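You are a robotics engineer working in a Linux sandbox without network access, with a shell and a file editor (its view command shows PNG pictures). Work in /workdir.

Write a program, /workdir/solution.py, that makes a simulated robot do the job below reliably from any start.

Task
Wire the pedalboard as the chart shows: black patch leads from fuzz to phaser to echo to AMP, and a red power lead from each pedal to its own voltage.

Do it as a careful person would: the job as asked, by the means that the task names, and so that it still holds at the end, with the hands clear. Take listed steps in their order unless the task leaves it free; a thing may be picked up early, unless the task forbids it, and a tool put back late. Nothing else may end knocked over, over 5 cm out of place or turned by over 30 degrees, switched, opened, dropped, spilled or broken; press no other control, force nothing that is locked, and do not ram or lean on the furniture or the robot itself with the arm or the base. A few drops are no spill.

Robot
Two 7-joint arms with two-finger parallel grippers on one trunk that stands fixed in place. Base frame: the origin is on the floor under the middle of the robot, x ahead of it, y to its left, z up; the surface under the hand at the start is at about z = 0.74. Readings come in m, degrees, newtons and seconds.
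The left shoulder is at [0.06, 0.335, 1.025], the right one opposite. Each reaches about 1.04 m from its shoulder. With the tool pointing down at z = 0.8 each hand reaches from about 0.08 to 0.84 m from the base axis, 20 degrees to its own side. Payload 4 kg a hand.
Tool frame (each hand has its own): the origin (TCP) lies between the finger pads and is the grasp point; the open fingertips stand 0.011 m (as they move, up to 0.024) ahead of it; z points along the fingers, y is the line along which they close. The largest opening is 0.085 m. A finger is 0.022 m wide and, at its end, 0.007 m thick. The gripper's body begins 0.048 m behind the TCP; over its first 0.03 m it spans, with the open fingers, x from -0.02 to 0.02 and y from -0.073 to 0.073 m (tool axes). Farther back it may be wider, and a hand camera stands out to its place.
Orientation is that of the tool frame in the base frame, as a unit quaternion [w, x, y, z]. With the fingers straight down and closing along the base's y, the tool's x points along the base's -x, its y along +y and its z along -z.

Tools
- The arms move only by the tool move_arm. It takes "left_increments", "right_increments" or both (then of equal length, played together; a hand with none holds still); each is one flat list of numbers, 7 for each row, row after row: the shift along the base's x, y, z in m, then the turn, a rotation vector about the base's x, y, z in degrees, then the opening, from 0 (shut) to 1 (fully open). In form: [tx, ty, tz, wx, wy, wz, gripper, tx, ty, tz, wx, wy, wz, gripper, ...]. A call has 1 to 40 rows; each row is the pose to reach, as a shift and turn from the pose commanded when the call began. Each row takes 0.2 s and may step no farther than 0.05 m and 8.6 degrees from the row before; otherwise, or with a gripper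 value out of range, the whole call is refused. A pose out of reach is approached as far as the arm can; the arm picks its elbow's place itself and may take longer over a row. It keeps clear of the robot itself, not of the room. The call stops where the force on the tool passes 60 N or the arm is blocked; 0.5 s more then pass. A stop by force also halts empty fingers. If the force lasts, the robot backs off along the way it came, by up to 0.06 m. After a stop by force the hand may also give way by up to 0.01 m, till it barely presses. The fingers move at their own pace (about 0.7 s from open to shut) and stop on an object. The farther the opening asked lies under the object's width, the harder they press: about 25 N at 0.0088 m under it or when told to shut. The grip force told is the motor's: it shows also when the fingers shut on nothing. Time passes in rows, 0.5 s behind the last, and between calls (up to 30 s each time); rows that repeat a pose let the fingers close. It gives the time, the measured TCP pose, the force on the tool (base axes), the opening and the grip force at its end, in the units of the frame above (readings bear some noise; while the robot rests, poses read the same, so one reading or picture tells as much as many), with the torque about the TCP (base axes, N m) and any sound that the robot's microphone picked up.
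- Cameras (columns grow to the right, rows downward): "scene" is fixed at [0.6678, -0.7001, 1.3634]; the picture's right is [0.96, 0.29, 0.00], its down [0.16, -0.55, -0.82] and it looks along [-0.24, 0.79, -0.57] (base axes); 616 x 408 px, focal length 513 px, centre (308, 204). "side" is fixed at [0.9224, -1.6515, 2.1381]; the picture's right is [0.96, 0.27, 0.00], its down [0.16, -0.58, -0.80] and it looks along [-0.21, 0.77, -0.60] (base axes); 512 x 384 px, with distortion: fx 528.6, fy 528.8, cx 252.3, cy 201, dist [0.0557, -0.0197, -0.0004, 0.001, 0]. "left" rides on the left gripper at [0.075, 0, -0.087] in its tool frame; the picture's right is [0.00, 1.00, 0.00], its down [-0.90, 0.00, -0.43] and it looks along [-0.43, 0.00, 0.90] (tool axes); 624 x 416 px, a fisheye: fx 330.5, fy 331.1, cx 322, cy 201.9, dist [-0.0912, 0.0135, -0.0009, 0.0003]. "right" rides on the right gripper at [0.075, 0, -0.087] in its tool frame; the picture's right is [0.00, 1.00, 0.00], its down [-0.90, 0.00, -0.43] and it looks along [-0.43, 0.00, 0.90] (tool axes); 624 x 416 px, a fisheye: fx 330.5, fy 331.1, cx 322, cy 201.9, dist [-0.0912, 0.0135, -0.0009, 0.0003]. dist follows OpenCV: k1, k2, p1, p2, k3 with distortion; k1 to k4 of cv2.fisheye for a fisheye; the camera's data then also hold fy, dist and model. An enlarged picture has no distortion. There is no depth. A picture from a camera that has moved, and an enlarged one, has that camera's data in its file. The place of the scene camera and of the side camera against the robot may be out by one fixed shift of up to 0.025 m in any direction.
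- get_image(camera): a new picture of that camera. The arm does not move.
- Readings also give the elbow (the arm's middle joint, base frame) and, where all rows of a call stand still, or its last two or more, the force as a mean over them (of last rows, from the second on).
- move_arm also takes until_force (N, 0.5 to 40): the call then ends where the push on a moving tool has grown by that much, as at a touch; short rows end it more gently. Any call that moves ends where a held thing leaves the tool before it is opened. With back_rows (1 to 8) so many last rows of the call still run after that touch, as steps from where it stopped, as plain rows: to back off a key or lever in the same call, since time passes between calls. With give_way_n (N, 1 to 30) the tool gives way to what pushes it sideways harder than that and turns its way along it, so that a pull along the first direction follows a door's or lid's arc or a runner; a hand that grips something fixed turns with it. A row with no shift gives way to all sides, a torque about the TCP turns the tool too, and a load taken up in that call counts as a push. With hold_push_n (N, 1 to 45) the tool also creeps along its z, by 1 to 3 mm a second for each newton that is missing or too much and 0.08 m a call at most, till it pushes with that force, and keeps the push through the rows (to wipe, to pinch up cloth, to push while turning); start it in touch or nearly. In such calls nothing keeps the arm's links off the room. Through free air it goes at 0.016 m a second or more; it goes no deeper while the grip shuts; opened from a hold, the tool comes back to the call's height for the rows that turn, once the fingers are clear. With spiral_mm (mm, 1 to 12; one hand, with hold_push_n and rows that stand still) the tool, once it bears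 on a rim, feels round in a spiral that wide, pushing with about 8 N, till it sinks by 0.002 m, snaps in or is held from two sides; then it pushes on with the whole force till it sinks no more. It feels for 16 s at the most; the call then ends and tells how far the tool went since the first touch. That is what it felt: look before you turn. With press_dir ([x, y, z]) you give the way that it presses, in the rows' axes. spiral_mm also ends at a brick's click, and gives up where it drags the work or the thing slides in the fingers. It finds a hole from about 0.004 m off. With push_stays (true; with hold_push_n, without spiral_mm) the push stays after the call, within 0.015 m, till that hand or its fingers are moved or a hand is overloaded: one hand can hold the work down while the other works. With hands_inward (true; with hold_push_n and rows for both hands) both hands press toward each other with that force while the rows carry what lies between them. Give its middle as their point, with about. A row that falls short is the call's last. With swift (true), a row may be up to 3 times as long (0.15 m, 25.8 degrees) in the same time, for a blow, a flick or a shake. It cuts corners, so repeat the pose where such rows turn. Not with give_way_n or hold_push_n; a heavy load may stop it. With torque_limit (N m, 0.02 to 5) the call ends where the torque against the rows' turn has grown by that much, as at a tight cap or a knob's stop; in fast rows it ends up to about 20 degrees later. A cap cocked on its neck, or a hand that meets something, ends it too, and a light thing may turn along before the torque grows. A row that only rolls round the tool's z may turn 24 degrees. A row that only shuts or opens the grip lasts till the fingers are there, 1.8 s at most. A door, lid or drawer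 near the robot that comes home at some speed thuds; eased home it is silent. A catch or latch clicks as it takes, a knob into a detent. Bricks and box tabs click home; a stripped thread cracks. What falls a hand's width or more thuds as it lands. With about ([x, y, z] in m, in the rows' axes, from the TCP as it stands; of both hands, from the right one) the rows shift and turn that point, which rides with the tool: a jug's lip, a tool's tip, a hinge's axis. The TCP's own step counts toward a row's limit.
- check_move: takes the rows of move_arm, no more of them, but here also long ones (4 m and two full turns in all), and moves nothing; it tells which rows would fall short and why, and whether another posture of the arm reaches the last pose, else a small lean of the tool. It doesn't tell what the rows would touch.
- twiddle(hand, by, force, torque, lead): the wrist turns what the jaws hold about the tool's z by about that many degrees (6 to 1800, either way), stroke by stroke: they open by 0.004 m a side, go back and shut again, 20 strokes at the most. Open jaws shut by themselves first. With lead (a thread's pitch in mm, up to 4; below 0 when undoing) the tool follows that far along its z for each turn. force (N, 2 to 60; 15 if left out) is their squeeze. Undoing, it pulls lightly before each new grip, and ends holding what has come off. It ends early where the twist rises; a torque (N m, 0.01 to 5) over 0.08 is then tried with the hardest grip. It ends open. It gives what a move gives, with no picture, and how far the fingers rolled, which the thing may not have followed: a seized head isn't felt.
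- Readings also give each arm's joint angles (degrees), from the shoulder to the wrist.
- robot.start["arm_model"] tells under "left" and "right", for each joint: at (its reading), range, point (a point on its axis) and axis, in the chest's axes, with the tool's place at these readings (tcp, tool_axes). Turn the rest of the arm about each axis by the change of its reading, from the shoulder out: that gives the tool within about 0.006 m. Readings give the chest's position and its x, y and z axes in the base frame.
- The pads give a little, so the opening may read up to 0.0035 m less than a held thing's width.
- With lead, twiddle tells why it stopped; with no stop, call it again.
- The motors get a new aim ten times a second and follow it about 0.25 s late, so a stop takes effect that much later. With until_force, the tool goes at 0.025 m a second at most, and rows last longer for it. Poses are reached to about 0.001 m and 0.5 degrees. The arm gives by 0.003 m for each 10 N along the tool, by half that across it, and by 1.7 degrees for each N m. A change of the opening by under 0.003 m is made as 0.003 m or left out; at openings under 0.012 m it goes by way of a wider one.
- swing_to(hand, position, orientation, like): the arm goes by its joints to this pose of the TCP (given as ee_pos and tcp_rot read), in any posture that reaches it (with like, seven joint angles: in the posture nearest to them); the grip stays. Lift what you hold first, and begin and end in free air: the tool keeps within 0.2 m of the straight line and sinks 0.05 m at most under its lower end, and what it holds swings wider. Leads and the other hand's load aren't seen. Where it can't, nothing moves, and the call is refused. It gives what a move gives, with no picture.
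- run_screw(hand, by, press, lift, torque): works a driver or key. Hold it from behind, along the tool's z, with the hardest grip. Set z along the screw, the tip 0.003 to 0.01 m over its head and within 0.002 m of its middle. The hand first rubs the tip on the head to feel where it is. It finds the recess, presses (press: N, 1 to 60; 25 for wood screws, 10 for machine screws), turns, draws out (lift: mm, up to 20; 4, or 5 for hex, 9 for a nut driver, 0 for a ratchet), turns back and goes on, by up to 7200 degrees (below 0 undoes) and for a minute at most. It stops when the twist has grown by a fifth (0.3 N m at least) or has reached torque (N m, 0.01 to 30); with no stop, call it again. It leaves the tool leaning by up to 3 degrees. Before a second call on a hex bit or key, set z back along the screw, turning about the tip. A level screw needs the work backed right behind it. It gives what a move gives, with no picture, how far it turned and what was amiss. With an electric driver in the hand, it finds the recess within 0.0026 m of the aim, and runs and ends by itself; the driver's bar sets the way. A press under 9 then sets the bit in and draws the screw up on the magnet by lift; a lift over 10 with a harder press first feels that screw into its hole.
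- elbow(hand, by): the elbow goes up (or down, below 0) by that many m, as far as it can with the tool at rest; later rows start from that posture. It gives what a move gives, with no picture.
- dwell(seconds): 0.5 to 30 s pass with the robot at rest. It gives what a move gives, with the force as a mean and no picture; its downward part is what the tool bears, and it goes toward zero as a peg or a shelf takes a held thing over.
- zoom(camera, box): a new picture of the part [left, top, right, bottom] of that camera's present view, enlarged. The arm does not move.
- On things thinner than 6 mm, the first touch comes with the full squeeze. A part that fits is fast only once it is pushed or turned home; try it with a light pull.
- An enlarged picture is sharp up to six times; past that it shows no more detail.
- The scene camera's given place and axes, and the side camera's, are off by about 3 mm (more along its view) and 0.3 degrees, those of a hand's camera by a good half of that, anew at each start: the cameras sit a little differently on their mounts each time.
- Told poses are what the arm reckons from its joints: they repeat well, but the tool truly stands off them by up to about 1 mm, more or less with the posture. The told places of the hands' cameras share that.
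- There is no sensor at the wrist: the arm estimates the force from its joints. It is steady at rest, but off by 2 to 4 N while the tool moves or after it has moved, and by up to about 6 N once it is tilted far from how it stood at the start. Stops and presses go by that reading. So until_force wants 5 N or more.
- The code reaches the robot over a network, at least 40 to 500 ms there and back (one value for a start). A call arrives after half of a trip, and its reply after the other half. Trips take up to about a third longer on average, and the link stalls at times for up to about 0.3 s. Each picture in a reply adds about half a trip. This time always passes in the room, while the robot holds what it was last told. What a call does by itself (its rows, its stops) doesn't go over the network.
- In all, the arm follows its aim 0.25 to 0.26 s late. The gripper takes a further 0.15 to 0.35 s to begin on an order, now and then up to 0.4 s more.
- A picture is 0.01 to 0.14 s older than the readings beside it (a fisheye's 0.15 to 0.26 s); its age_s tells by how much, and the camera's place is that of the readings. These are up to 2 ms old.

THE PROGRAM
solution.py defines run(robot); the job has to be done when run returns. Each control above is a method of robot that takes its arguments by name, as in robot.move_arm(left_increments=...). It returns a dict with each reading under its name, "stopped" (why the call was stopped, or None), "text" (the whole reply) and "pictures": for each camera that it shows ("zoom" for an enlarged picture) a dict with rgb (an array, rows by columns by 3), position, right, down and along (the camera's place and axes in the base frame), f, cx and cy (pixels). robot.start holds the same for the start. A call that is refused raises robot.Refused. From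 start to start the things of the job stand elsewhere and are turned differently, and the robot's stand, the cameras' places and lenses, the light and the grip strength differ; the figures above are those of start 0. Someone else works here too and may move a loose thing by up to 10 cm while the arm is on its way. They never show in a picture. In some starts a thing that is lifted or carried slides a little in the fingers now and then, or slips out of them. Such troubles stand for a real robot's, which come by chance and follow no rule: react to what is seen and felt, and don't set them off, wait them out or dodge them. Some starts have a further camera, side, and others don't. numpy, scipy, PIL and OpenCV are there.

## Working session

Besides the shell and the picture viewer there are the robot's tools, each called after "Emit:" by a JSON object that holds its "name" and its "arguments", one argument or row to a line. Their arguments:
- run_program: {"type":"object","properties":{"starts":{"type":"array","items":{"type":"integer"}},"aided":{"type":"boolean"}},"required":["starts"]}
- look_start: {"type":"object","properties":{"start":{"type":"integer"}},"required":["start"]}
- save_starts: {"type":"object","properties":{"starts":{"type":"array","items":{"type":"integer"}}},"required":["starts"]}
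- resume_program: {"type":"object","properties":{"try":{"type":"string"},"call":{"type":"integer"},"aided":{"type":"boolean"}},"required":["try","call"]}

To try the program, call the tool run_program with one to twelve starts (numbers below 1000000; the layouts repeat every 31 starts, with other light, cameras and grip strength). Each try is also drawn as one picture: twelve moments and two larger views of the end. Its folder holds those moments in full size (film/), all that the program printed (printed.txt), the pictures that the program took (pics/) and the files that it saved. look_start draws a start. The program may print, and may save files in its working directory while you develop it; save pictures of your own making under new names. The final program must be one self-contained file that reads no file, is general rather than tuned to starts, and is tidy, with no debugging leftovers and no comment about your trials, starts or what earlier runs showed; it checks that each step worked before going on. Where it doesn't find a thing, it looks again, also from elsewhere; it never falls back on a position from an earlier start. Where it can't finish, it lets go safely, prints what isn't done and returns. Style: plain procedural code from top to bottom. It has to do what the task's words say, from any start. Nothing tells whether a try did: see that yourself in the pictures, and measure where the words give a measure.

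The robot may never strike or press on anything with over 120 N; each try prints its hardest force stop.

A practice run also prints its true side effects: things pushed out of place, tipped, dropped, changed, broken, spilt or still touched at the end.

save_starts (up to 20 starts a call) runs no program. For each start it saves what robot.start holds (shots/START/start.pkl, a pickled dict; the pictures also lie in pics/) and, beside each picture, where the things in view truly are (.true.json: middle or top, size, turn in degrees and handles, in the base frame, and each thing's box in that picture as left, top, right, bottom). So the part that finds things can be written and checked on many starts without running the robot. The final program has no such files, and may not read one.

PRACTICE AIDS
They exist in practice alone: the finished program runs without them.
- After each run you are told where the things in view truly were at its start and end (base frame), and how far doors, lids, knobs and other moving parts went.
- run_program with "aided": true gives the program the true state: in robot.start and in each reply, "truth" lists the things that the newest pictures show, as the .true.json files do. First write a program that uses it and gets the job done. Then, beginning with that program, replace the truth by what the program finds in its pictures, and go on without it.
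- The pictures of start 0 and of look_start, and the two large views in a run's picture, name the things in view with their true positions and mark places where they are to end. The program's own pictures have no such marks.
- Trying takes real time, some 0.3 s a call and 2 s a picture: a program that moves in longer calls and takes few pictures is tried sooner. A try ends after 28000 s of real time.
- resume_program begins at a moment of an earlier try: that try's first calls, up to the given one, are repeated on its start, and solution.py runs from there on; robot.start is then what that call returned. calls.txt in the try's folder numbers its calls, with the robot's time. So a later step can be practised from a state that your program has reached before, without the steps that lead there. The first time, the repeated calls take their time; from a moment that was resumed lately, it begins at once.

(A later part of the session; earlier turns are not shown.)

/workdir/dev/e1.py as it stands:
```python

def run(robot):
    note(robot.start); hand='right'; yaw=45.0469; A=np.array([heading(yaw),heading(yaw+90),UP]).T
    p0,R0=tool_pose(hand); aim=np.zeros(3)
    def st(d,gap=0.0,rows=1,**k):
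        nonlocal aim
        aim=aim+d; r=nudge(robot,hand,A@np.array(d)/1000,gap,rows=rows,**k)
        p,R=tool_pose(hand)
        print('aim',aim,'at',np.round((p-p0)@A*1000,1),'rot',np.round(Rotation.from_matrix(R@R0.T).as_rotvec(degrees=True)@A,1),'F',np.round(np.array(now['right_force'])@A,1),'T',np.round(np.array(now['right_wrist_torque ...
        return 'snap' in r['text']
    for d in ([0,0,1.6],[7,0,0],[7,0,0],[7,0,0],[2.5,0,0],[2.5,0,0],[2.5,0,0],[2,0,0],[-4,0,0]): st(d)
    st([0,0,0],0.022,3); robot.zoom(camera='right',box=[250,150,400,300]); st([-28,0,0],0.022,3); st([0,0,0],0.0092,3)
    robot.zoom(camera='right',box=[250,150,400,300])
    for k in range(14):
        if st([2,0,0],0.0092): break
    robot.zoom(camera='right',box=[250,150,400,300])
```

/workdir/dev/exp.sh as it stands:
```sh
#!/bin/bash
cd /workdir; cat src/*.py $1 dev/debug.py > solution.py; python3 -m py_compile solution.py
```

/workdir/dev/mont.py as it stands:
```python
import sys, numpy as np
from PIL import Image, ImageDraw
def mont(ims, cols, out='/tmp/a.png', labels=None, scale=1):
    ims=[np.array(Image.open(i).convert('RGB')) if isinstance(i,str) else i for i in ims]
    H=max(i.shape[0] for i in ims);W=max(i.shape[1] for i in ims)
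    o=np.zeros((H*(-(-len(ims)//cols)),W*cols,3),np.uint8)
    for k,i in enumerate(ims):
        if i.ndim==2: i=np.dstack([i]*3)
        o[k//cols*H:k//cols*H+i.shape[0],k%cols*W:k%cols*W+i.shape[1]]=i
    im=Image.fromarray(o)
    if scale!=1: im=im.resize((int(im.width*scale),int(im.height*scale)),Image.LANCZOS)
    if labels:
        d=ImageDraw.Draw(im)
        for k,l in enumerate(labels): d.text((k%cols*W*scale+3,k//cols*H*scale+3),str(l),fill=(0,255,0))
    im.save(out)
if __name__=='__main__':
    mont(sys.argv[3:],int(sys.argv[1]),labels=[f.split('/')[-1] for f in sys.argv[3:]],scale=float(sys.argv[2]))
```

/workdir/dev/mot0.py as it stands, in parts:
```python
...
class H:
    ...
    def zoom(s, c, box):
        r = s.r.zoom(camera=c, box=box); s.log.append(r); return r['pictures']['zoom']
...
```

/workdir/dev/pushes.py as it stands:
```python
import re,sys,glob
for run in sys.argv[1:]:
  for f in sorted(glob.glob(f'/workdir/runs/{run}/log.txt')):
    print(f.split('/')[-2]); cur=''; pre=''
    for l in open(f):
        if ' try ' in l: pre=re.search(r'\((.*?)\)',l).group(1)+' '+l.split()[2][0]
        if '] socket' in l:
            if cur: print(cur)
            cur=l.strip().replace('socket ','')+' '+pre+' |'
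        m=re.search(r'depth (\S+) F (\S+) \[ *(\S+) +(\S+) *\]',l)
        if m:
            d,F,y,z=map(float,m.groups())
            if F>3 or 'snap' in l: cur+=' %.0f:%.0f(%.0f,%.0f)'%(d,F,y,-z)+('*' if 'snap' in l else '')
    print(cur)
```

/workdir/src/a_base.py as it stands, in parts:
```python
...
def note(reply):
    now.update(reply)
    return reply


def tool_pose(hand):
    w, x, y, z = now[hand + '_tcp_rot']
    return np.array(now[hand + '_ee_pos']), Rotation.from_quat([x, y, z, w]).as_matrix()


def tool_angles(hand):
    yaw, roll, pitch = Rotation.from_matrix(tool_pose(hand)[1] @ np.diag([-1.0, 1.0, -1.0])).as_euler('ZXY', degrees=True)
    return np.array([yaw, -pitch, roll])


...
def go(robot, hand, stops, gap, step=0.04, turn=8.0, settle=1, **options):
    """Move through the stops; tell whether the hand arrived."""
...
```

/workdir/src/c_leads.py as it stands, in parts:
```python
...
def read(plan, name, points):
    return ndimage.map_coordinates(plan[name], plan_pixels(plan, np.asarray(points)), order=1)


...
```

Emit:
{"name": "resume_program", "arguments": {
  "try": "011_start21",
  "call": 49
}}

```text
start 21: the program ran to its end; ended at 132 s after 29 calls; force stops 0; side effects: ped patch1 a is still touched; picture: runs/014_start21/film.png
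truly, at the start (base frame, m): patch lead middle [0.372, 0.03, 0.743]; patch plug middle [0.44, -0.055, 0.746], turned -132.0 degrees; patch plug middle [0.464, -0.029, 0.746], turned -132.0 degrees; patch lead middle [0.429, 0.096, 0.743]; patch plug middle [0.49, 0.006, 0.746], turned -137.0 degrees; patch plug middle [0.516, 0.03, 0.746], turned -137.0 degrees; patch lead middle [0.501, 0.174, 0.743]; patch plug middle [0.555, 0.08, 0.746], turned -141.0 degrees; patch plug middle [0.582, 0.102, 0.746], turned -141.0 degrees; power lead middle [0.58, -0.181, 0.743]; power plug middle [0.502, -0.12, 0.745], turned 42.0 degrees; power plug middle [0.528, -0.097, 0.745], turned 42.0 degrees; power lead middle [0.757, -0.132, 0.744]; power plug middle [0.688, -0.065, 0.745], turned 42.0 degrees; power plug middle [0.715, -0.041, 0.745], turned 41.0 degrees; power lead middle [0.701, -0.067, 0.742]
truly, at the end (base frame, m): patch lead middle [0.372, 0.03, 0.743]; patch plug middle [0.44, -0.055, 0.746], turned -132.0 degrees; patch plug middle [0.464, -0.029, 0.746], turned -132.0 degrees; patch lead middle [0.452, 0.157, 0.768]; patch plug middle [0.545, 0.204, 0.785], turned 128.0 degrees; patch plug middle [0.517, 0.249, 0.786], turned -28.0 degrees; patch lead middle [0.501, 0.174, 0.743]; patch plug middle [0.555, 0.08, 0.746], turned -141.0 degrees; patch plug middle [0.582, 0.102, 0.746], turned -141.0 degrees; power lead middle [0.58, -0.181, 0.743]; power plug middle [0.502, -0.12, 0.745], turned 42.0 degrees; power plug middle [0.528, -0.097, 0.745], turned 42.0 degrees; power lead middle [0.757, -0.132, 0.744]; power plug middle [0.688, -0.065, 0.745], turned 42.0 degrees; power plug middle [0.715, -0.041, 0.745], turned 41.0 degrees; power lead middle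 [0.701, -0.067, 0.742]
] 0.0127 
aim [21.   0.   1.6] at [18.6  0.5  1.8] rot [0.1 0.6 0.1] F [-5.9  0.8  0.5] T [-0.03  0.01 -0.06] 0.0127 
aim [23.5  0.   1.6] at [22.8  0.5  1.4] rot [0.  0.4 0.1] F [-4.   1.3 -0.5] T [-0.01 -0.06 -0.03] 0.0127 
aim [26.   0.   1.6] at [24.7  0.7  1.4] rot [0.1 0.5 0.1] F [-6.5  1.3  1. ] T [-0.07 -0.23 -0.08] 0.0127 
aim [28.5  0.   1.6] at [25.2  0.6  1.1] rot [0.  0.7 0.2] F [-8.5  2.   0.5] T [-0.12 -0.01 -0.08] 0.0127 
aim [30.5  0.   1.6] at [26.   0.6  1.1] rot [0.1 1.1 0.2] F [-12.4   2.9   2. ] T [-0.26  0.15 -0.13] 0.0127 
aim [26.5  0.   1.6] at [25.7  0.5  1.3] rot [0.1 0.4 0.3] F [-2.5  3.7 -2. ] T [-0.27  0.01 -0.16] 0.0127 
aim [26.5  0.   1.6] at [26.5 -0.2  1.6] rot [0.1 0.4 0.3] F [-1.3  1.3 -0.4] T [-0.04 -0.15 -0.14] 0.0217 
aim [-1.5  0.   1.6] at [-1.3 -0.2  1.9] rot [0.  0.4 0.2] F [-0.6  1.2 -0.3] T [-0.1  -0.04 -0.15] 0.0217 
aim [-1.5  0.   1.6] at [-1.1  0.4  4.3] rot [0.1 0.3 0.3] F [-3.6  1.6  3. ] T [-0.16 -0.23 -0.17] 0.0065 
aim [0.5 0.  1.6] at [0.5 0.4 3.7] rot [0.1 0.3 0.3] F [-2.7  1.3  2. ] T [-0.21 -0.15 -0.12] 0.0087 
aim [2.5 0.  1.6] at [1.9 0.5 4.2] rot [0.1 0.4 0.3] F [-2.3  0.2  1. ] T [-0.11 -0.07 -0.14] 0.0084 
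aim [4.5 0.  1.6] at [3.7 0.4 4.5] rot [0.1 0.4 0.3] F [-3.  -0.5  0.4] T [-0.08 -0.03 -0.12] 0.0087 
aim [6.5 0.  1.6] at [5.2 0.4 4.6] rot [0.2 0.5 0.4] F [-3.7 -0.1  1.1] T [-0.18 -0.01 -0.12] 0.0091 
aim [8.5 0.  1.6] at [7.3 0.3 5.1] rot [0.1 0.6 0.3] F [-5.3  0.2  1.8] T [-0.29 -0.22 -0.13] 0.0091 
aim [10.5  0.   1.6] at [8.8 0.3 5.2] rot [0.1 0.6 0.3] F [-6.1  0.6  3.2] T [-0.34 -0.13 -0.15] 0.0097 
aim [12.5  0.   1.6] at [10.4  0.5  5.2] rot [0.1 0.7 0.4] F [-7.4  0.9  3.7] T [-0.33 -0.11 -0.18] 0.0097 
aim [14.5  0.   1.6] at [13.2  0.3  6. ] rot [0.1 0.7 0.2] F [-7.   1.1  3.8] T [-0.3   0.01 -0.2 ] 0.0101 
aim [16.5  0.   1.6] at [14.4  0.6  6.2] rot [0.1 0.7 0.4] F [-8.1  0.7  5.6] T [-0.23  0.   -0.2 ] 0.0101 
aim [18.5  0.   1.6] at [15.9  0.5  6.1] rot [0.1 0.7 0.4] F [-8.6  0.3  6.4] T [-0.18  0.06 -0.21] 0.0101 
aim [20.5  0.   1.6] at [18.   0.6  6.7] rot [0.  0.8 0.4] F [-8.4  0.6  6.7] T [-0.25  0.21 -0.24] 0.0104 
aim [22.5  0.   1.6] at [20.6  0.4  7.4] rot [0.  0.7 0.4] F [-6.6  1.   4.4] T [-0.22 -0.06 -0.25] 0.0097 
aim [24.5  0.   1.6] at [23.4  0.6  7.2] rot [-0.   0.6  0.4] F [-5.8  0.6  5.2] T [-0.2   0.03 -0.17] 0.0101 
aim [26.5  0.   1.6] at [25.   0.5  7.2] rot [0.2 0.5 0.4] F [-6.5  0.6  5.6] T [-0.2  -0.1  -0.17] 0.0101 
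seated 0 failed 0 shifts 0 cpu 0
```

```bash
cd /workdir; python3 dev/mont.py 3 0.6 runs/014_start21/pics/*zoom.png; sed -i 's/st(\[-28,0,0\],0.022,3)/st([-26,0,-9],0.022,3)/' dev/e1.py; dev/exp.sh dev/e1.py
```

```text
(no output)
```

View /tmp/a.png

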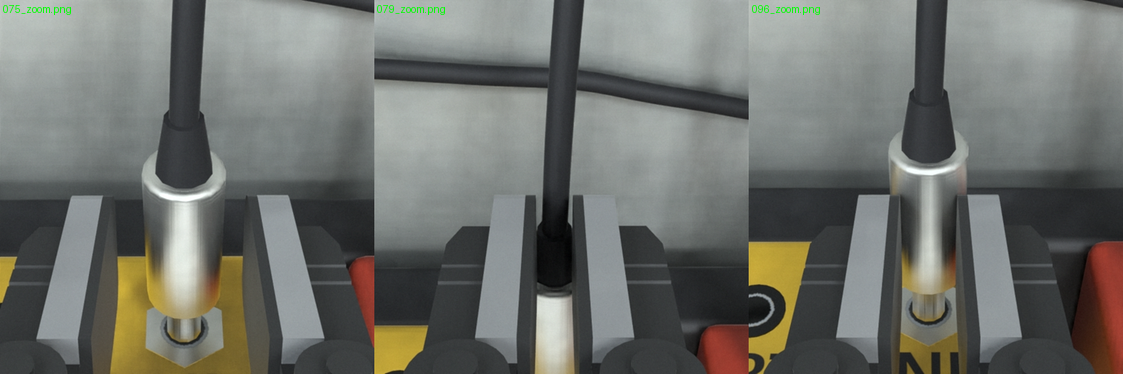

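Emit:
{"name": "resume_program", "arguments": {
  "try": "011_start21",
  "call": 49
}}

```text
start 21: the program ran to its end; ended at 132 s after 29 calls; force stops 0; side effects: ped patch1 a is still touched; picture: runs/015_start21/film.png
truly, at the start (base frame, m): patch lead middle [0.372, 0.03, 0.743]; patch plug middle [0.44, -0.055, 0.746], turned -132.0 degrees; patch plug middle [0.464, -0.029, 0.746], turned -132.0 degrees; patch lead middle [0.429, 0.096, 0.743]; patch plug middle [0.49, 0.006, 0.746], turned -137.0 degrees; patch plug middle [0.516, 0.03, 0.746], turned -137.0 degrees; patch lead middle [0.501, 0.174, 0.743]; patch plug middle [0.555, 0.08, 0.746], turned -141.0 degrees; patch plug middle [0.582, 0.102, 0.746], turned -141.0 degrees; power lead middle [0.58, -0.181, 0.743]; power plug middle [0.502, -0.12, 0.745], turned 42.0 degrees; power plug middle [0.528, -0.097, 0.745], turned 42.0 degrees; power lead middle [0.757, -0.132, 0.744]; power plug middle [0.688, -0.065, 0.745], turned 42.0 degrees; power plug middle [0.715, -0.041, 0.745], turned 41.0 degrees; power lead middle [0.701, -0.067, 0.742]
truly, at the end (base frame, m): patch lead middle [0.372, 0.03, 0.743]; patch plug middle [0.44, -0.055, 0.746], turned -132.0 degrees; patch plug middle [0.464, -0.029, 0.746], turned -132.0 degrees; patch lead middle [0.458, 0.157, 0.769]; patch plug middle [0.552, 0.21, 0.786], turned 133.0 degrees; patch plug middle [0.517, 0.249, 0.786], turned -28.0 degrees; patch lead middle [0.501, 0.174, 0.743]; patch plug middle [0.555, 0.08, 0.746], turned -141.0 degrees; patch plug middle [0.582, 0.102, 0.746], turned -141.0 degrees; power lead middle [0.58, -0.181, 0.743]; power plug middle [0.502, -0.12, 0.745], turned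 42.0 degrees; power plug middle [0.528, -0.097, 0.745], turned 42.0 degrees; power lead middle [0.757, -0.132, 0.744]; power plug middle [0.688, -0.065, 0.745], turned 42.0 degrees; power plug middle [0.715, -0.041, 0.745], turned 41.0 degrees; power lead middle [0.701, -0.067, 0.742]
9  0.8  0.5] T [-0.03  0.01 -0.06] 0.0127 
aim [23.5  0.   1.6] at [22.8  0.5  1.4] rot [0.  0.4 0.1] F [-4.   1.3 -0.5] T [-0.01 -0.06 -0.03] 0.0127 
aim [26.   0.   1.6] at [24.7  0.7  1.4] rot [0.1 0.5 0.1] F [-6.5  1.3  1. ] T [-0.07 -0.23 -0.08] 0.0127 
aim [28.5  0.   1.6] at [25.2  0.6  1.1] rot [0.  0.7 0.2] F [-8.5  2.   0.5] T [-0.12 -0.01 -0.08] 0.0127 
aim [30.5  0.   1.6] at [26.   0.6  1.1] rot [0.1 1.1 0.2] F [-12.4   2.9   2. ] T [-0.26  0.15 -0.13] 0.0127 
aim [26.5  0.   1.6] at [25.7  0.5  1.3] rot [0.1 0.4 0.3] F [-2.5  3.7 -2. ] T [-0.27  0.01 -0.16] 0.0127 
aim [26.5  0.   1.6] at [26.5 -0.2  1.6] rot [0.1 0.4 0.3] F [-1.3  1.3 -0.4] T [-0.04 -0.15 -0.14] 0.0217 
aim [ 0.5  0.  -7.4] at [ 0.5 -0.1 -7.1] rot [0.  0.4 0.2] F [-0.8  1.5 -0.5] T [-0.18 -0.11 -0.11] 0.0217 
aim [ 0.5  0.  -7.4] at [ 0.4 -0.  -7.2] rot [0.1 0.5 0.2] F [-0.6  1.6 -0.7] T [-0.18 -0.09 -0.13] 0.0127 
aim [ 2.5  0.  -7.4] at [ 0.5 -0.1 -7.4] rot [-0.   0.6  0.3] F [-4.5  2.1  0.4] T [-0.26  0.01 -0.08] 0.0127 
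aim [ 4.5  0.  -7.4] at [ 0.6  0.2 -7.6] rot [0.  1.  0.2] F [-9.6  1.3  1.7] T [-0.25  0.   -0.09] 0.0127 
aim [ 6.5  0.  -7.4] at [ 1.7  0.3 -7.9] rot [0.1 1.1 0.2] F [-12.1   0.5   1.8] T [-0.19  0.01 -0.05] 0.0127 
aim [ 8.5  0.  -7.4] at [ 3.1  0.4 -8.3] rot [0.1 1.1 0.2] F [-12.8   0.8   1.9] T [-0.3  -0.05 -0.1 ] 0.0127 
aim [10.5  0.  -7.4] at [ 4.4  0.4 -8.7] rot [0.1 1.1 0.2] F [-15.6   1.4   3. ] T [-0.38 -0.1  -0.14] 0.0127 
aim [12.5  0.  -7.4] at [ 6.4  0.6 -8.6] rot [-0.   1.2  0.2] F [-13.3   0.6   0.3] T [-0.23 -0.01 -0.08] 0.0127 
aim [14.5  0.  -7.4] at [ 8.3  0.2 -8.9] rot [-0.   1.2  0.2] F [-13.7   1.4   1.1] T [-0.33  0.01 -0.13] 0.0127 
aim [16.5  0.  -7.4] at [10.3  0.6 -9. ] rot [0.  1.3 0.2] F [-13.6   0.8   1.9] T [-0.32  0.09 -0.11] 0.0127 
aim [18.5  0.  -7.4] at [11.7  0.4 -9.3] rot [0.  1.3 0.2] F [-15.1   0.4   0.9] T [-0.26 -0.02 -0.09] 0.0127 
aim [20.5  0.  -7.4] at [13.1  0.3 -9.6] rot [0.1 1.4 0.2] F [-15.7   0.7   1.5] T [-0.22  0.05 -0.15] 0.0127 
aim [22.5  0.  -7.4] at [14.1  0.6 -9.7] rot [0.  1.6 0.2] F [-18.2  -0.1   2. ] T [-0.23  0.09 -0.17] 0.0123 
aim [24.5  0.  -7.4] at [19.   0.6 -9.7] rot [0.1 1.3 0.2] F [-11.4   1.1  -0.1] T [-0.26  0.08 -0.25] 0.0123 
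aim [26.5  0.  -7.4] at [21.3  0.5 -9.8] rot [0.1 1.3 0.2] F [-10.8   0.9  -0.3] T [-0.23  0.06 -0.15] 0.0123 
aim [28.5  0.  -7.4] at [22.8  0.5 -9.6] rot [0.1 1.3 0.2] F [-11.7   0.5   0. ] T [-0.16 -0.08 -0.15] 0.0123 
seated 0 failed 0 shifts 0 cpu 0
```

```bash
cd /workdir; python3 dev/mont.py 3 0.6 runs/015_start21/pics/*zoom.png
```

```text
(no output)
```

View /tmp/a.png

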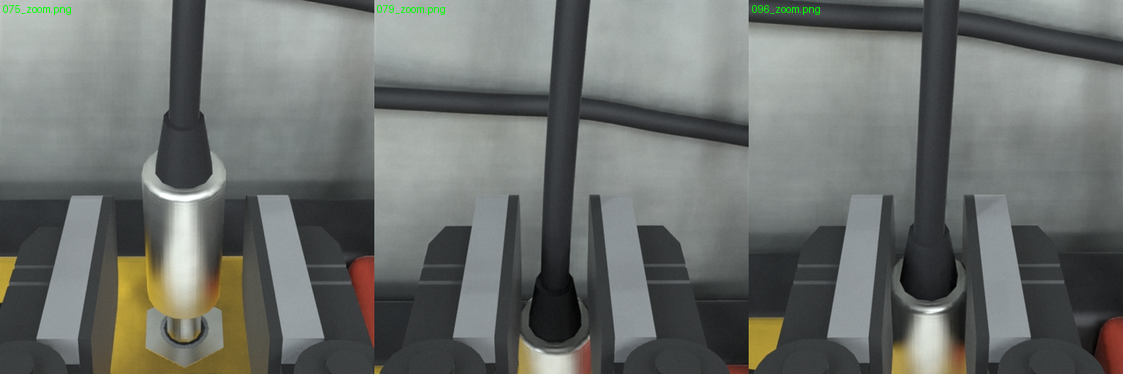

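```bash
cd /workdir; python3 - <<'E'
s=open('/workdir/dev/e1.py').read()
s=s[:s.index('    st([0,0,0],0.022,3)')]+'''    st([0,0,0],0.022,3); st([-34,0,-9],0.022,3); st([0,0,0],0.0,4)
    robot.zoom(camera='right',box=[250,150,400,300])
    for k in range(22):
        if st([1.5,0,0],0.0): break
    robot.zoom(camera='right',box=[250,150,400,300])
'''
open('/workdir/dev/e1.py','w').write(s)
E
dev/exp.sh dev/e1.py
```

```text
(no output)
```

Emit:
{"name": "resume_program", "arguments": {
  "try": "011_start21",
  "call": 49
}}

```text
start 21: the program ran to its end; ended at 130 s after 27 calls; force stops 0; side effects: ped patch1 a is still touched; ped patch1 is still touched; picture: runs/016_start21/film.png
truly, at the start (base frame, m): patch lead middle [0.372, 0.03, 0.743]; patch plug middle [0.44, -0.055, 0.746], turned -132.0 degrees; patch plug middle [0.464, -0.029, 0.746], turned -132.0 degrees; patch lead middle [0.429, 0.096, 0.743]; patch plug middle [0.49, 0.006, 0.746], turned -137.0 degrees; patch plug middle [0.516, 0.03, 0.746], turned -137.0 degrees; patch lead middle [0.501, 0.174, 0.743]; patch plug middle [0.555, 0.08, 0.746], turned -141.0 degrees; patch plug middle [0.582, 0.102, 0.746], turned -141.0 degrees; power lead middle [0.58, -0.181, 0.743]; power plug middle [0.502, -0.12, 0.745], turned 42.0 degrees; power plug middle [0.528, -0.097, 0.745], turned 42.0 degrees; power lead middle [0.757, -0.132, 0.744]; power plug middle [0.688, -0.065, 0.745], turned 42.0 degrees; power plug middle [0.715, -0.041, 0.745], turned 41.0 degrees; power lead middle [0.701, -0.067, 0.742]
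truly, at the end (base frame, m): patch lead middle [0.372, 0.03, 0.743]; patch plug middle [0.44, -0.055, 0.746], turned -132.0 degrees; patch plug middle [0.464, -0.029, 0.746], turned -132.0 degrees; patch lead middle [0.462, 0.161, 0.769]; patch plug middle [0.556, 0.215, 0.786], turned 132.0 degrees; patch plug middle [0.52, 0.253, 0.786], turned -28.0 degrees; patch lead middle [0.501, 0.174, 0.743]; patch plug middle [0.555, 0.08, 0.746], turned -141.0 degrees; patch plug middle [0.582, 0.102, 0.746], turned -141.0 degrees; power lead middle [0.58, -0.181, 0.743]; power plug middle [0.502, -0.12, 0.745], turned 42.0 degrees; power plug middle [0.528, -0.097, 0.745], turned 42.0 degrees; power lead middle [0.757, -0.132, 0.744]; power plug middle [0.688, -0.065, 0.745], turned 42.0 degrees; power plug middle [0.715, -0.041, 0.745], turned 41.0 degrees; power lead middle [0.701, -0.067, 0.742]
 1.3] T [-0.18 -0.11  0.  ] 0.0127 
aim [21.   0.   1.6] at [18.7  0.3  1.4] rot [0.  0.5 0.5] F [-6.4  0.4  0.3] T [ 0.02 -0.09 -0.02] 0.0127 
aim [23.5  0.   1.6] at [22.5  0.4  1.2] rot [0.  0.5 0.5] F [-4.2  1.1 -1.3] T [ 0.02 -0.05  0.  ] 0.0127 
aim [26.   0.   1.6] at [24.5  0.5  1.4] rot [0.  0.5 0.5] F [-6.   1.1  0. ] T [-0.04 -0.21 -0.05] 0.0127 
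aim [28.5  0.   1.6] at [25.3  0.4  1.1] rot [0.  0.6 0.5] F [-8.4  1.5  0.4] T [-0.08 -0.04 -0.09] 0.0127 
aim [30.5  0.   1.6] at [25.9  0.4  1.1] rot [0.  0.8 0.5] F [-12.    1.6   1.5] T [-0.15  0.01 -0.1 ] 0.0127 
aim [26.5  0.   1.6] at [25.7  0.3  1.3] rot [0.2 0.4 0.5] F [-3.   3.  -2.1] T [-0.19 -0.08 -0.13] 0.0127 
aim [26.5  0.   1.6] at [26.6  0.1  1.9] rot [0.1 0.3 0. ] F [-1.1  1.  -0.4] T [-0.02 -0.15 -0.11] 0.0217 
aim [-7.5  0.  -7.4] at [-7.2 -0.4 -6.7] rot [0.  0.4 0. ] F [-0.8  0.4 -1. ] T [ 0.04 -0.08 -0.12] 0.0217 
aim [-7.5  0.  -7.4] at [-7.1  0.  -7. ] rot [0.1 0.3 0. ] F [ 0.   0.7 -0.7] T [ 0.02  0.02 -0.12] 0.0068 
aim [-6.   0.  -7.4] at [-7.1  0.  -7.1] rot [0.1 0.5 0. ] F [-3.8  0.4  0. ] T [-0.   -0.01 -0.13] 0.0068 
aim [-4.5  0.  -7.4] at [-7.   0.2 -7.3] rot [0.  0.6 0. ] F [-7.5  0.7  0.7] T [-0.06 -0.06 -0.17] 0.0068 
aim [-3.   0.  -7.4] at [-6.9  0.3 -7.5] rot [-0.   0.9 -0. ] F [-12.8   0.1   2.8] T [-0.05  0.01 -0.12] 0.0068 
aim [-1.5  0.  -7.4] at [-6.9  0.3 -7.5] rot [0.  1.  0.1] F [-13.6   0.6   1.9] T [-0.04  0.04 -0.13] 0.0068 
aim [ 0.   0.  -7.4] at [-6.9  0.4 -7.6] rot [0.1 1.1 0.1] F [-16.8   0.5   2.9] T [-0.05  0.04 -0.15] 0.0068 
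aim [ 1.5  0.  -7.4] at [-6.8  0.4 -7.6] rot [0.1 1.3 0.1] F [-19.2   0.2   3.7] T [-0.06  0.1  -0.14] 0.0068 
aim [ 3.   0.  -7.4] at [-5.4  0.9 -7.9] rot [-0.   1.5  0.1] F [-20.7  -0.3   3.4] T [ 0.02 -0.01 -0.17] 0.0068 
aim [ 4.5  0.  -7.4] at [-3.6  1.3 -7.7] rot [0.  1.3 0.2] F [-21.3   0.9   5.1] T [-0.2  -0.1  -0.17] 0.0068 
aim [ 6.   0.  -7.4] at [-1.6  1.9 -7.6] rot [0.  1.6 0.1] F [-21.2   0.9   6.6] T [-0.11 -0.04 -0.2 ] 0.0068 
aim [ 7.5  0.  -7.4] at [ 0.6  1.6 -7.7] rot [0.2 1.3 0.1] F [-17.    1.5   2.4] T [-0.1   0.08 -0.23] 0.0068 
aim [ 9.   0.  -7.4] at [ 4.2  1.8 -7.5] rot [-0.1  1.   0.3] F [-13.1   1.1   1.5] T [-0.03 -0.1  -0.24] 0.0068 
aim [10.5  0.  -7.4] at [ 4.7  1.9 -7.6] rot [-0.1  0.9  0.4] F [-14.6   1.1   3.1] T [-0.01 -0.1  -0.25] 0.0068 
aim [12.   0.  -7.4] at [ 8.3  1.5 -7.8] rot [-0.1  0.9  0.4] F [-12.4   2.1   1.1] T [-0.21 -0.14 -0.23] 0.0068 SNAP
seated 0 failed 0 shifts 0 cpu 0
```

```bash
cd /workdir; python3 - <<'E'
s=open('/workdir/dev/e1.py').read()
s=s[:s.index('    for d in')]+'''    def wig(axis,angles,about):
        rows=[float(x) for a in angles for x in (0,0,0,*(a*np.array(axis)),0)]
        r=note(robot.move_arm(right_increments=rows,about=[float(x) for x in about])); print('wig',np.round(axis,1),angles,'snap' in r['text'],end=' '); return st([0,0,0])
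    go(robot,hand,[(p0+A@[0.024,0,0.0016],tool_angles(hand))],0.0,step=0.003); aim=np.array([24,0,1.6])
    for d in ([3,0,0],[3,0,0],[2,0,0]): st(d)
    ab=np.array([0,0,0.787-tool_pose(hand)[0][2]])
    wig(A[:,0],[5,10,5,0,-5,-10,-5,0],ab)
    st([2,0,0])
    wig(A[:,0],[5,10,5,0,-5,-10,-5,0],ab)
    for k in range(4):
        if st([2,0,0]): break
'''
open('/workdir/dev/e1.py','w').write(s)
E
dev/exp.sh dev/e1.py
```

```text
(no output)
```

Emit:
{"name": "resume_program", "arguments": {
  "try": "011_start21",
  "call": 49
}}

```text
start 21: the program ran to its end; ended at 120 s after 13 calls; force stops 0; side effects: ped patch1 a is still touched; picture: runs/017_start21/film.png
truly, at the start (base frame, m): patch lead middle [0.372, 0.03, 0.743]; patch plug middle [0.44, -0.055, 0.746], turned -132.0 degrees; patch plug middle [0.464, -0.029, 0.746], turned -132.0 degrees; patch lead middle [0.429, 0.096, 0.743]; patch plug middle [0.49, 0.006, 0.746], turned -137.0 degrees; patch plug middle [0.516, 0.03, 0.746], turned -137.0 degrees; patch lead middle [0.501, 0.174, 0.743]; patch plug middle [0.555, 0.08, 0.746], turned -141.0 degrees; patch plug middle [0.582, 0.102, 0.746], turned -141.0 degrees; power lead middle [0.58, -0.181, 0.743]; power plug middle [0.502, -0.12, 0.745], turned 42.0 degrees; power plug middle [0.528, -0.097, 0.745], turned 42.0 degrees; power lead middle [0.757, -0.132, 0.744]; power plug middle [0.688, -0.065, 0.745], turned 42.0 degrees; power plug middle [0.715, -0.041, 0.745], turned 41.0 degrees; power lead middle [0.701, -0.067, 0.742]
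truly, at the end (base frame, m): patch lead middle [0.372, 0.03, 0.743]; patch plug middle [0.44, -0.055, 0.746], turned -132.0 degrees; patch plug middle [0.464, -0.029, 0.746], turned -132.0 degrees; patch lead middle [0.46, 0.156, 0.769]; patch plug middle [0.553, 0.212, 0.786], turned 131.0 degrees; patch plug middle [0.517, 0.249, 0.786], turned -26.0 degrees; patch lead middle [0.501, 0.174, 0.743]; patch plug middle [0.555, 0.08, 0.746], turned -141.0 degrees; patch plug middle [0.582, 0.102, 0.746], turned -141.0 degrees; power lead middle [0.58, -0.181, 0.743]; power plug middle [0.502, -0.12, 0.745], turned 42.0 degrees; power plug middle [0.528, -0.097, 0.745], turned 42.0 degrees; power lead middle [0.757, -0.132, 0.744]; power plug middle [0.688, -0.065, 0.745], turned 42.0 degrees; power plug middle [0.715, -0.041, 0.745], turned 41.0 degrees; power lead middle [0.701, -0.067, 0.742]
aim [27.   0.   1.6] at [24.5  0.5  1.4] rot [0.  0.6 0.5] F [-6.3  2.1  0.2] T [-0.23 -0.06 -0.31] 0.0127 
aim [30.   0.   1.6] at [25.7  0.5  1.4] rot [-0.1  0.8  0.5] F [-10.5   2.1   1.2] T [-0.2   0.01 -0.24] 0.0127 
aim [32.   0.   1.6] at [26.5  0.2  1.3] rot [-0.   1.   0.6] F [-13.8   1.4   3. ] T [-0.2   0.16 -0.3 ] 0.0127 
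wig [0.7 0.7 0. ] [5, 10, 5, 0, -5, -10, -5, 0] False aim [32.   0.   1.6] at [27.7  0.4  1.7] rot [-0.   1.2  0.4] F [-13.8   1.5   2.2] T [-0.08 -0.01 -0.19] 0.0127 
aim [34.   0.   1.6] at [27.9  0.4  1.7] rot [-0.1  1.5  0.4] F [-17.2   1.4   4. ] T [-0.02  0.13 -0.17] 0.0127 
wig [0.7 0.7 0. ] [5, 10, 5, 0, -5, -10, -5, 0] False aim [34.   0.   1.6] at [30.9  0.6  2.1] rot [-0.   1.   0.4] F [-9.1  1.4  1.9] T [-0.05  0.16 -0.19] 0.0127 
aim [36.   0.   1.6] at [31.   0.6  2.1] rot [-0.1  1.1  0.4] F [-11.9   1.2   3. ] T [-0.06  0.19 -0.2 ] 0.0127 
aim [38.   0.   1.6] at [32.7  0.7  2.2] rot [-0.   1.2  0.4] F [-13.3   1.7   3.9] T [-0.16  0.28 -0.15] 0.0127 
aim [40.   0.   1.6] at [34.4  0.5  2.4] rot [-0.1  1.4  0.4] F [-12.9   1.1   4.2] T [-0.05  0.4  -0.21] 0.0127 
aim [42.   0.   1.6] at [37.4  0.6  2.5] rot [-0.   1.2  0.4] F [-12.    0.6   3.2] T [-0.17  0.18 -0.12] 0.0127 SNAP
seated 0 failed 0 shifts 0 cpu 0
```

```bash
cd /workdir; python3 - <<'E'
s=open('/workdir/dev/e1.py').read()
s=s[:s.index("    wig(A[:,0],[5")]+'''    ab=ab+A[:,0]*0.025
    wig(A[:,1],[2,3,0,-2,-3,0],ab)
    wig(A[:,2],[2,3,0,-2,-3,0],ab)
    for k in range(6):
        if wig(A[:,0],[5,0,-5,0,5,0,-5,0],ab) or st([1.5,0,0]): break
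'''
open('/workdir/dev/e1.py','w').write(s)
E
dev/exp.sh dev/e1.py
```

```text
(no output)
```

Emit:
{"name": "resume_program", "arguments": {
  "try": "011_start21",
  "call": 49
}}

```text
start 21: the program ran to its end; ended at 140 s after 26 calls; force stops 0; side effects: ped patch1 a is still touched; picture: runs/018_start21/film.png
truly, at the start (base frame, m): patch lead middle [0.372, 0.03, 0.743]; patch plug middle [0.44, -0.055, 0.746], turned -132.0 degrees; patch plug middle [0.464, -0.029, 0.746], turned -132.0 degrees; patch lead middle [0.429, 0.096, 0.743]; patch plug middle [0.49, 0.006, 0.746], turned -137.0 degrees; patch plug middle [0.516, 0.03, 0.746], turned -137.0 degrees; patch lead middle [0.501, 0.174, 0.743]; patch plug middle [0.555, 0.08, 0.746], turned -141.0 degrees; patch plug middle [0.582, 0.102, 0.746], turned -141.0 degrees; power lead middle [0.58, -0.181, 0.743]; power plug middle [0.502, -0.12, 0.745], turned 42.0 degrees; power plug middle [0.528, -0.097, 0.745], turned 42.0 degrees; power lead middle [0.757, -0.132, 0.744]; power plug middle [0.688, -0.065, 0.745], turned 42.0 degrees; power plug middle [0.715, -0.041, 0.745], turned 41.0 degrees; power lead middle [0.701, -0.067, 0.742]
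truly, at the end (base frame, m): patch lead middle [0.372, 0.03, 0.743]; patch plug middle [0.44, -0.055, 0.746], turned -132.0 degrees; patch plug middle [0.464, -0.029, 0.746], turned -132.0 degrees; patch lead middle [0.458, 0.156, 0.769]; patch plug middle [0.551, 0.21, 0.786], turned 132.0 degrees; patch plug middle [0.517, 0.249, 0.786], turned -29.0 degrees; patch lead middle [0.501, 0.174, 0.743]; patch plug middle [0.555, 0.08, 0.746], turned -141.0 degrees; patch plug middle [0.582, 0.102, 0.746], turned -141.0 degrees; power lead middle [0.58, -0.181, 0.743]; power plug middle [0.502, -0.12, 0.745], turned 42.0 degrees; power plug middle [0.528, -0.097, 0.745], turned 42.0 degrees; power lead middle [0.757, -0.132, 0.744]; power plug middle [0.688, -0.065, 0.745], turned 42.0 degrees; power plug middle [0.715, -0.041, 0.745], turned 41.0 degrees; power lead middle [0.701, -0.067, 0.742]
aim [27.   0.   1.6] at [24.5  0.5  1.4] rot [0.  0.6 0.5] F [-6.3  2.1  0.2] T [-0.23 -0.06 -0.31] 0.0127 
aim [30.   0.   1.6] at [25.7  0.5  1.4] rot [-0.1  0.8  0.5] F [-10.5   2.1   1.2] T [-0.2   0.01 -0.24] 0.0127 
aim [32.   0.   1.6] at [26.5  0.2  1.3] rot [-0.   1.   0.6] F [-13.8   1.4   3. ] T [-0.2   0.16 -0.3 ] 0.0127 
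wig [-0.7  0.7  0. ] [2, 3, 0, -2, -3, 0] False aim [32.   0.   1.6] at [27.4  0.6  1.9] rot [0.  0.8 0.5] F [-12.9   2.1   3.9] T [-0.11  0.   -0.24] 0.0127 
wig [0. 0. 1.] [2, 3, 0, -2, -3, 0] False aim [32.   0.   1.6] at [27.9  0.8  2.1] rot [0.  1.2 0.1] F [-10.9   1.3   3.2] T [ 0.04  0.07 -0.12] 0.0127 
wig [0.7 0.7 0. ] [5, 0, -5, 0, 5, 0, -5, 0] False aim [32.   0.   1.6] at [28.4  0.3  2.6] rot [0.1 0.9 0.4] F [-10.5   0.6   2.3] T [ 0.06  0.01 -0.22] 0.0127 
aim [33.5  0.   1.6] at [28.5  0.3  2.6] rot [0.1 1.  0.3] F [-14.1   0.4   4.4] T [ 0.01  0.07 -0.2 ] 0.0127 
wig [0.7 0.7 0. ] [5, 0, -5, 0, 5, 0, -5, 0] False aim [33.5  0.   1.6] at [29.8  0.5  3. ] rot [-0.1  1.   0.3] F [-10.5   1.5   3.5] T [-0.31  0.18 -0.23] 0.0127 
aim [35.   0.   1.6] at [30.   0.5  3. ] rot [-0.1  1.3  0.3] F [-14.7   1.6   4.2] T [-0.28  0.21 -0.2 ] 0.0127 
wig [0.7 0.7 0. ] [5, 0, -5, 0, 5, 0, -5, 0] False aim [35.   0.   1.6] at [31.7  0.5  3.4] rot [-0.3  1.   0.4] F [-8.8  1.4  4. ] T [-0.17  0.14 -0.12] 0.0127 
aim [36.5  0.   1.6] at [31.7  0.5  3.4] rot [-0.2  1.2  0.4] F [-11.6   0.9   4.8] T [-0.18  0.21 -0.13] 0.0127 
wig [0.7 0.7 0. ] [5, 0, -5, 0, 5, 0, -5, 0] False aim [36.5  0.   1.6] at [33.4  0.6  3.5] rot [-0.4  0.9  0.5] F [-10.3   0.9   4. ] T [-0.1   0.   -0.13] 0.0127 
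aim [38.   0.   1.6] at [33.6  0.6  3.5] rot [-0.4  1.2  0.4] F [-13.3   0.4   4.6] T [-0.11  0.08 -0.17] 0.0127 
wig [0.7 0.7 0. ] [5, 0, -5, 0, 5, 0, -5, 0] False aim [38.   0.   1.6] at [35.1  0.5  4. ] rot [-0.   0.9  0.3] F [-10.5   0.6   3.9] T [-0.06  0.15 -0.19] 0.0127 
aim [39.5  0.   1.6] at [35.2  0.5  4. ] rot [-0.2  1.2  0.2] F [-13.4  -0.1   4.7] T [-0.05  0.18 -0.23] 0.0127 
wig [0.7 0.7 0. ] [5, 0, -5, 0, 5, 0, -5, 0] False aim [39.5  0.   1.6] at [36.6  0.3  4.3] rot [0.1 0.9 0.4] F [-10.    1.1   4.3] T [-0.18  0.1  -0.25] 0.0127 
aim [41.   0.   1.6] at [36.8  0.3  4.3] rot [0.  1.1 0.4] F [-13.4   0.6   5.3] T [-0.2   0.18 -0.28] 0.0127 
seated 0 failed 0 shifts 0 cpu 0
```

```bash
cd /workdir
grep '\] survey' runs/011_start7/log.txt | sed -n '5,30p' | cut -c1-60 | paste - - -; grep -v 'push aim' runs/011_start3/log.txt | grep -v '  ! \|\] down\|\] gap\|\] lay\|survey\|carried\|close look\|socket' | cut -c1-190 | sed -n '15,45p'; cd dev; python3 sv.py 011_start7 raw 222 265 011_start3 133 150 190 355
```

```text
[88] survey [ 0.4014  0.1827 59.1288] 0.62 159.9	[118] survey [ 0.4009  0.1821 59.2543] 0.59 200.6	[170] survey [ 0.3981  0.1766 59.8093] 0.59 272.3
[173] survey [ 0.3975  0.1771 59.8569] 0.6 277.8	[176] survey [ 0.3976  0.1766 59.8543] 0.59 283.2	[179] survey [ 0.3975  0.1764 59.8399] 0.6 288.7
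[192] survey [ 0.3598  0.0035 76.1394] 0.47 316.9	[195] survey [ 0.3585  0.0046 76.0407] 0.49 319.4	[198] survey [ 0.3586  0.0036 76.1559] 0.44 322.6
[201] survey [ 0.3587  0.0033 76.1938] 0.46 325.9	[204] survey [ 0.3583  0.0039 76.1569] 0.43 329.2	[207] survey [ 0.3588  0.0036 76.2252] 0.43 332.8
[210] survey [ 0.3586  0.0032 76.2178] 0.46 336.0	[213] survey [ 0.3585  0.003  76.1776] 0.46 339.4	[216] survey [ 0.3584  0.0033 76.1848] 0.46 342.8
[219] survey [ 0.3587  0.0037 76.1612] 0.46 346.1	[222] survey [ 0.3585  0.0035 76.1742] 0.45 349.4	[249] survey [ 0.3655  0.0341 70.7851] 0.53 388.8
[252] survey [ 0.3657  0.0345 70.747 ] 0.48 390.8	[265] survey [ 0.3656  0.0341 70.8281] 0.44 417.0	[294] survey [ 0.3756  0.0627 66.4823] 0.53 460.3
[297] survey [ 0.3756  0.0625 66.5077] 0.49 462.3	[325] survey [ 0.385   0.0911 63.2358] 0.54 502.9	[328] survey [ 0.3859  0.0916 63.1657] 0.54 504.9
[356] survey [ 0.3941  0.1182 59.7863] 0.55 548.7	[384] survey [ 0.4065  0.1471 56.4125] 0.62 589.5	
[120] leads [(4.3, ['FUZZ OUT', 'PHASER IN']), (3.7, ['PHASER OUT', 'ECHO IN']), (-0.5, [(181, 240, -94, 0.95), (177, 274, -95, 1.0)])] 50.0
[120] try right AMP [181 240] (15, 0) 0 7.3
[147] SEATED AMP 248.3
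[150] leads [(4.6, ['FUZZ OUT', 'PHASER IN']), (3.7, ['PHASER OUT', 'ECHO IN']), (7.8, ['AMP', (266, 313, 172, 0.57)])] 5.5
[150] SHIFT right [272 273] [169.  30.   0.] 0.04 1.9
[163] leads [(4.4, ['FUZZ OUT', 'PHASER IN']), (4.3, ['PHASER OUT', 'ECHO IN']), (9.9, ['AMP', (200, 133, 101, 0.65)])] 12.7
[163] try right ECHO OUT [200 133] (15, 0) 0 0.0
[166] FAILED ECHO OUT 290.9
[169] leads [(4.7, ['FUZZ OUT', 'PHASER IN']), (4.3, ['PHASER OUT', 'ECHO IN']), (10.7, ['AMP', (201, 134, 101, 0.63)])] 12.2
[169] try right ECHO OUT [201 134] (15, 0) 0 2.6
[172] FAILED ECHO OUT 304.2
[175] leads [(4.4, ['FUZZ OUT', 'PHASER IN']), (4.1, ['PHASER OUT', 'ECHO IN']), (10.0, ['AMP', (201, 134, 100, 0.67)])] 12.3
[175] SHIFT right [236 126] [100.   0.   0.] 0.04 1.0
[179] go failed right (array([ 0.3666, -0.3162,  0.7633]), array([100.3825,   0.    ,   0.    ])) [ 0.3663 -0.3159  0.7642] [-38.9, 53.3, -62.4, 131.3, -106.1, -47.7, 23.8] ["stopped in row 
[185] leads [(5.2, ['FUZZ OUT', 'PHASER IN']), (4.6, ['PHASER OUT', 'ECHO IN']), (10.7, ['AMP', (202, 134, 100, 0.67)])] 13.3
[185] SHIFT right [214 131] [99.  0.  0.] 0.012 0.7
[197] leads [(4.2, ['FUZZ OUT', 'PHASER IN']), (3.4, ['PHASER OUT', 'ECHO IN']), (6.3, ['AMP', (249, 165, 114, 0.85)])] 19.5
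[197] try right ECHO OUT [249 165] (15, 0) 0 0.0
[223] SEATED ECHO OUT 397.4
[226] leads [(-0.1, [(338, 248, 86, 0.99), (333, 283, 86, 1.0)]), (1.5, [(347, 174, 102, 0.99), (355, 208, 103, 1.0)]), (6.7, [(318, 80, 111, 1.0), (306, 47, 109, 1.0)])] 50.0
[226] try right SUPPLY 9V [347 174] (15, 0) 0 2.4
[247] SEATED SUPPLY 9V 435.4
[250] leads [(4.8, ['SUPPLY 9V', (322, 235, 136, 0.94)]), (-0.2, [(334, 284, 85, 0.99), (338, 251, 89, 0.86)]), (6.3, [(316, 82, 111, 0.81), (304, 48, 110, 1.0)])] 9.0
[250] SHIFT right [367 178] [152.   0.   0.] 0.07 1.8
[263] leads [(5.1, ['SUPPLY 9V', (227, 182, 115, 0.98)]), (6.0, [(306, 47, 111, 1.0), (316, 81, 112, 0.93)]), (-0.2, [(338, 250, 89, 0.98), (333, 283, 85, 1.0)])] 19.9
[263] try right FUZZ 9V [227 182] (15, 0) 0 0.7
[283] SEATED FUZZ 9V 502.8
[286] leads [(2.3, ['SUPPLY 9V', 'FUZZ 9V']), (-0.1, [(336, 249, 89, 1.0), (334, 283, 85, 1.0)]), (6.4, [(304, 48, 110, 1.0), (317, 80, 111, 1.0)])] 50.0
[286] try right SUPPLY 18V [304  48] (-6, -5) 0 3.0
[305] SEATED SUPPLY 18V 539.2
[308] leads [(2.1, ['SUPPLY 9V', 'FUZZ 9V']), (9.4, ['SUPPLY 18V', (284, 106, 97, 1.0)]), (-0.3, [(338, 250, 89, 0.99), (333, 283, 85, 1.0)])] 8.8
```

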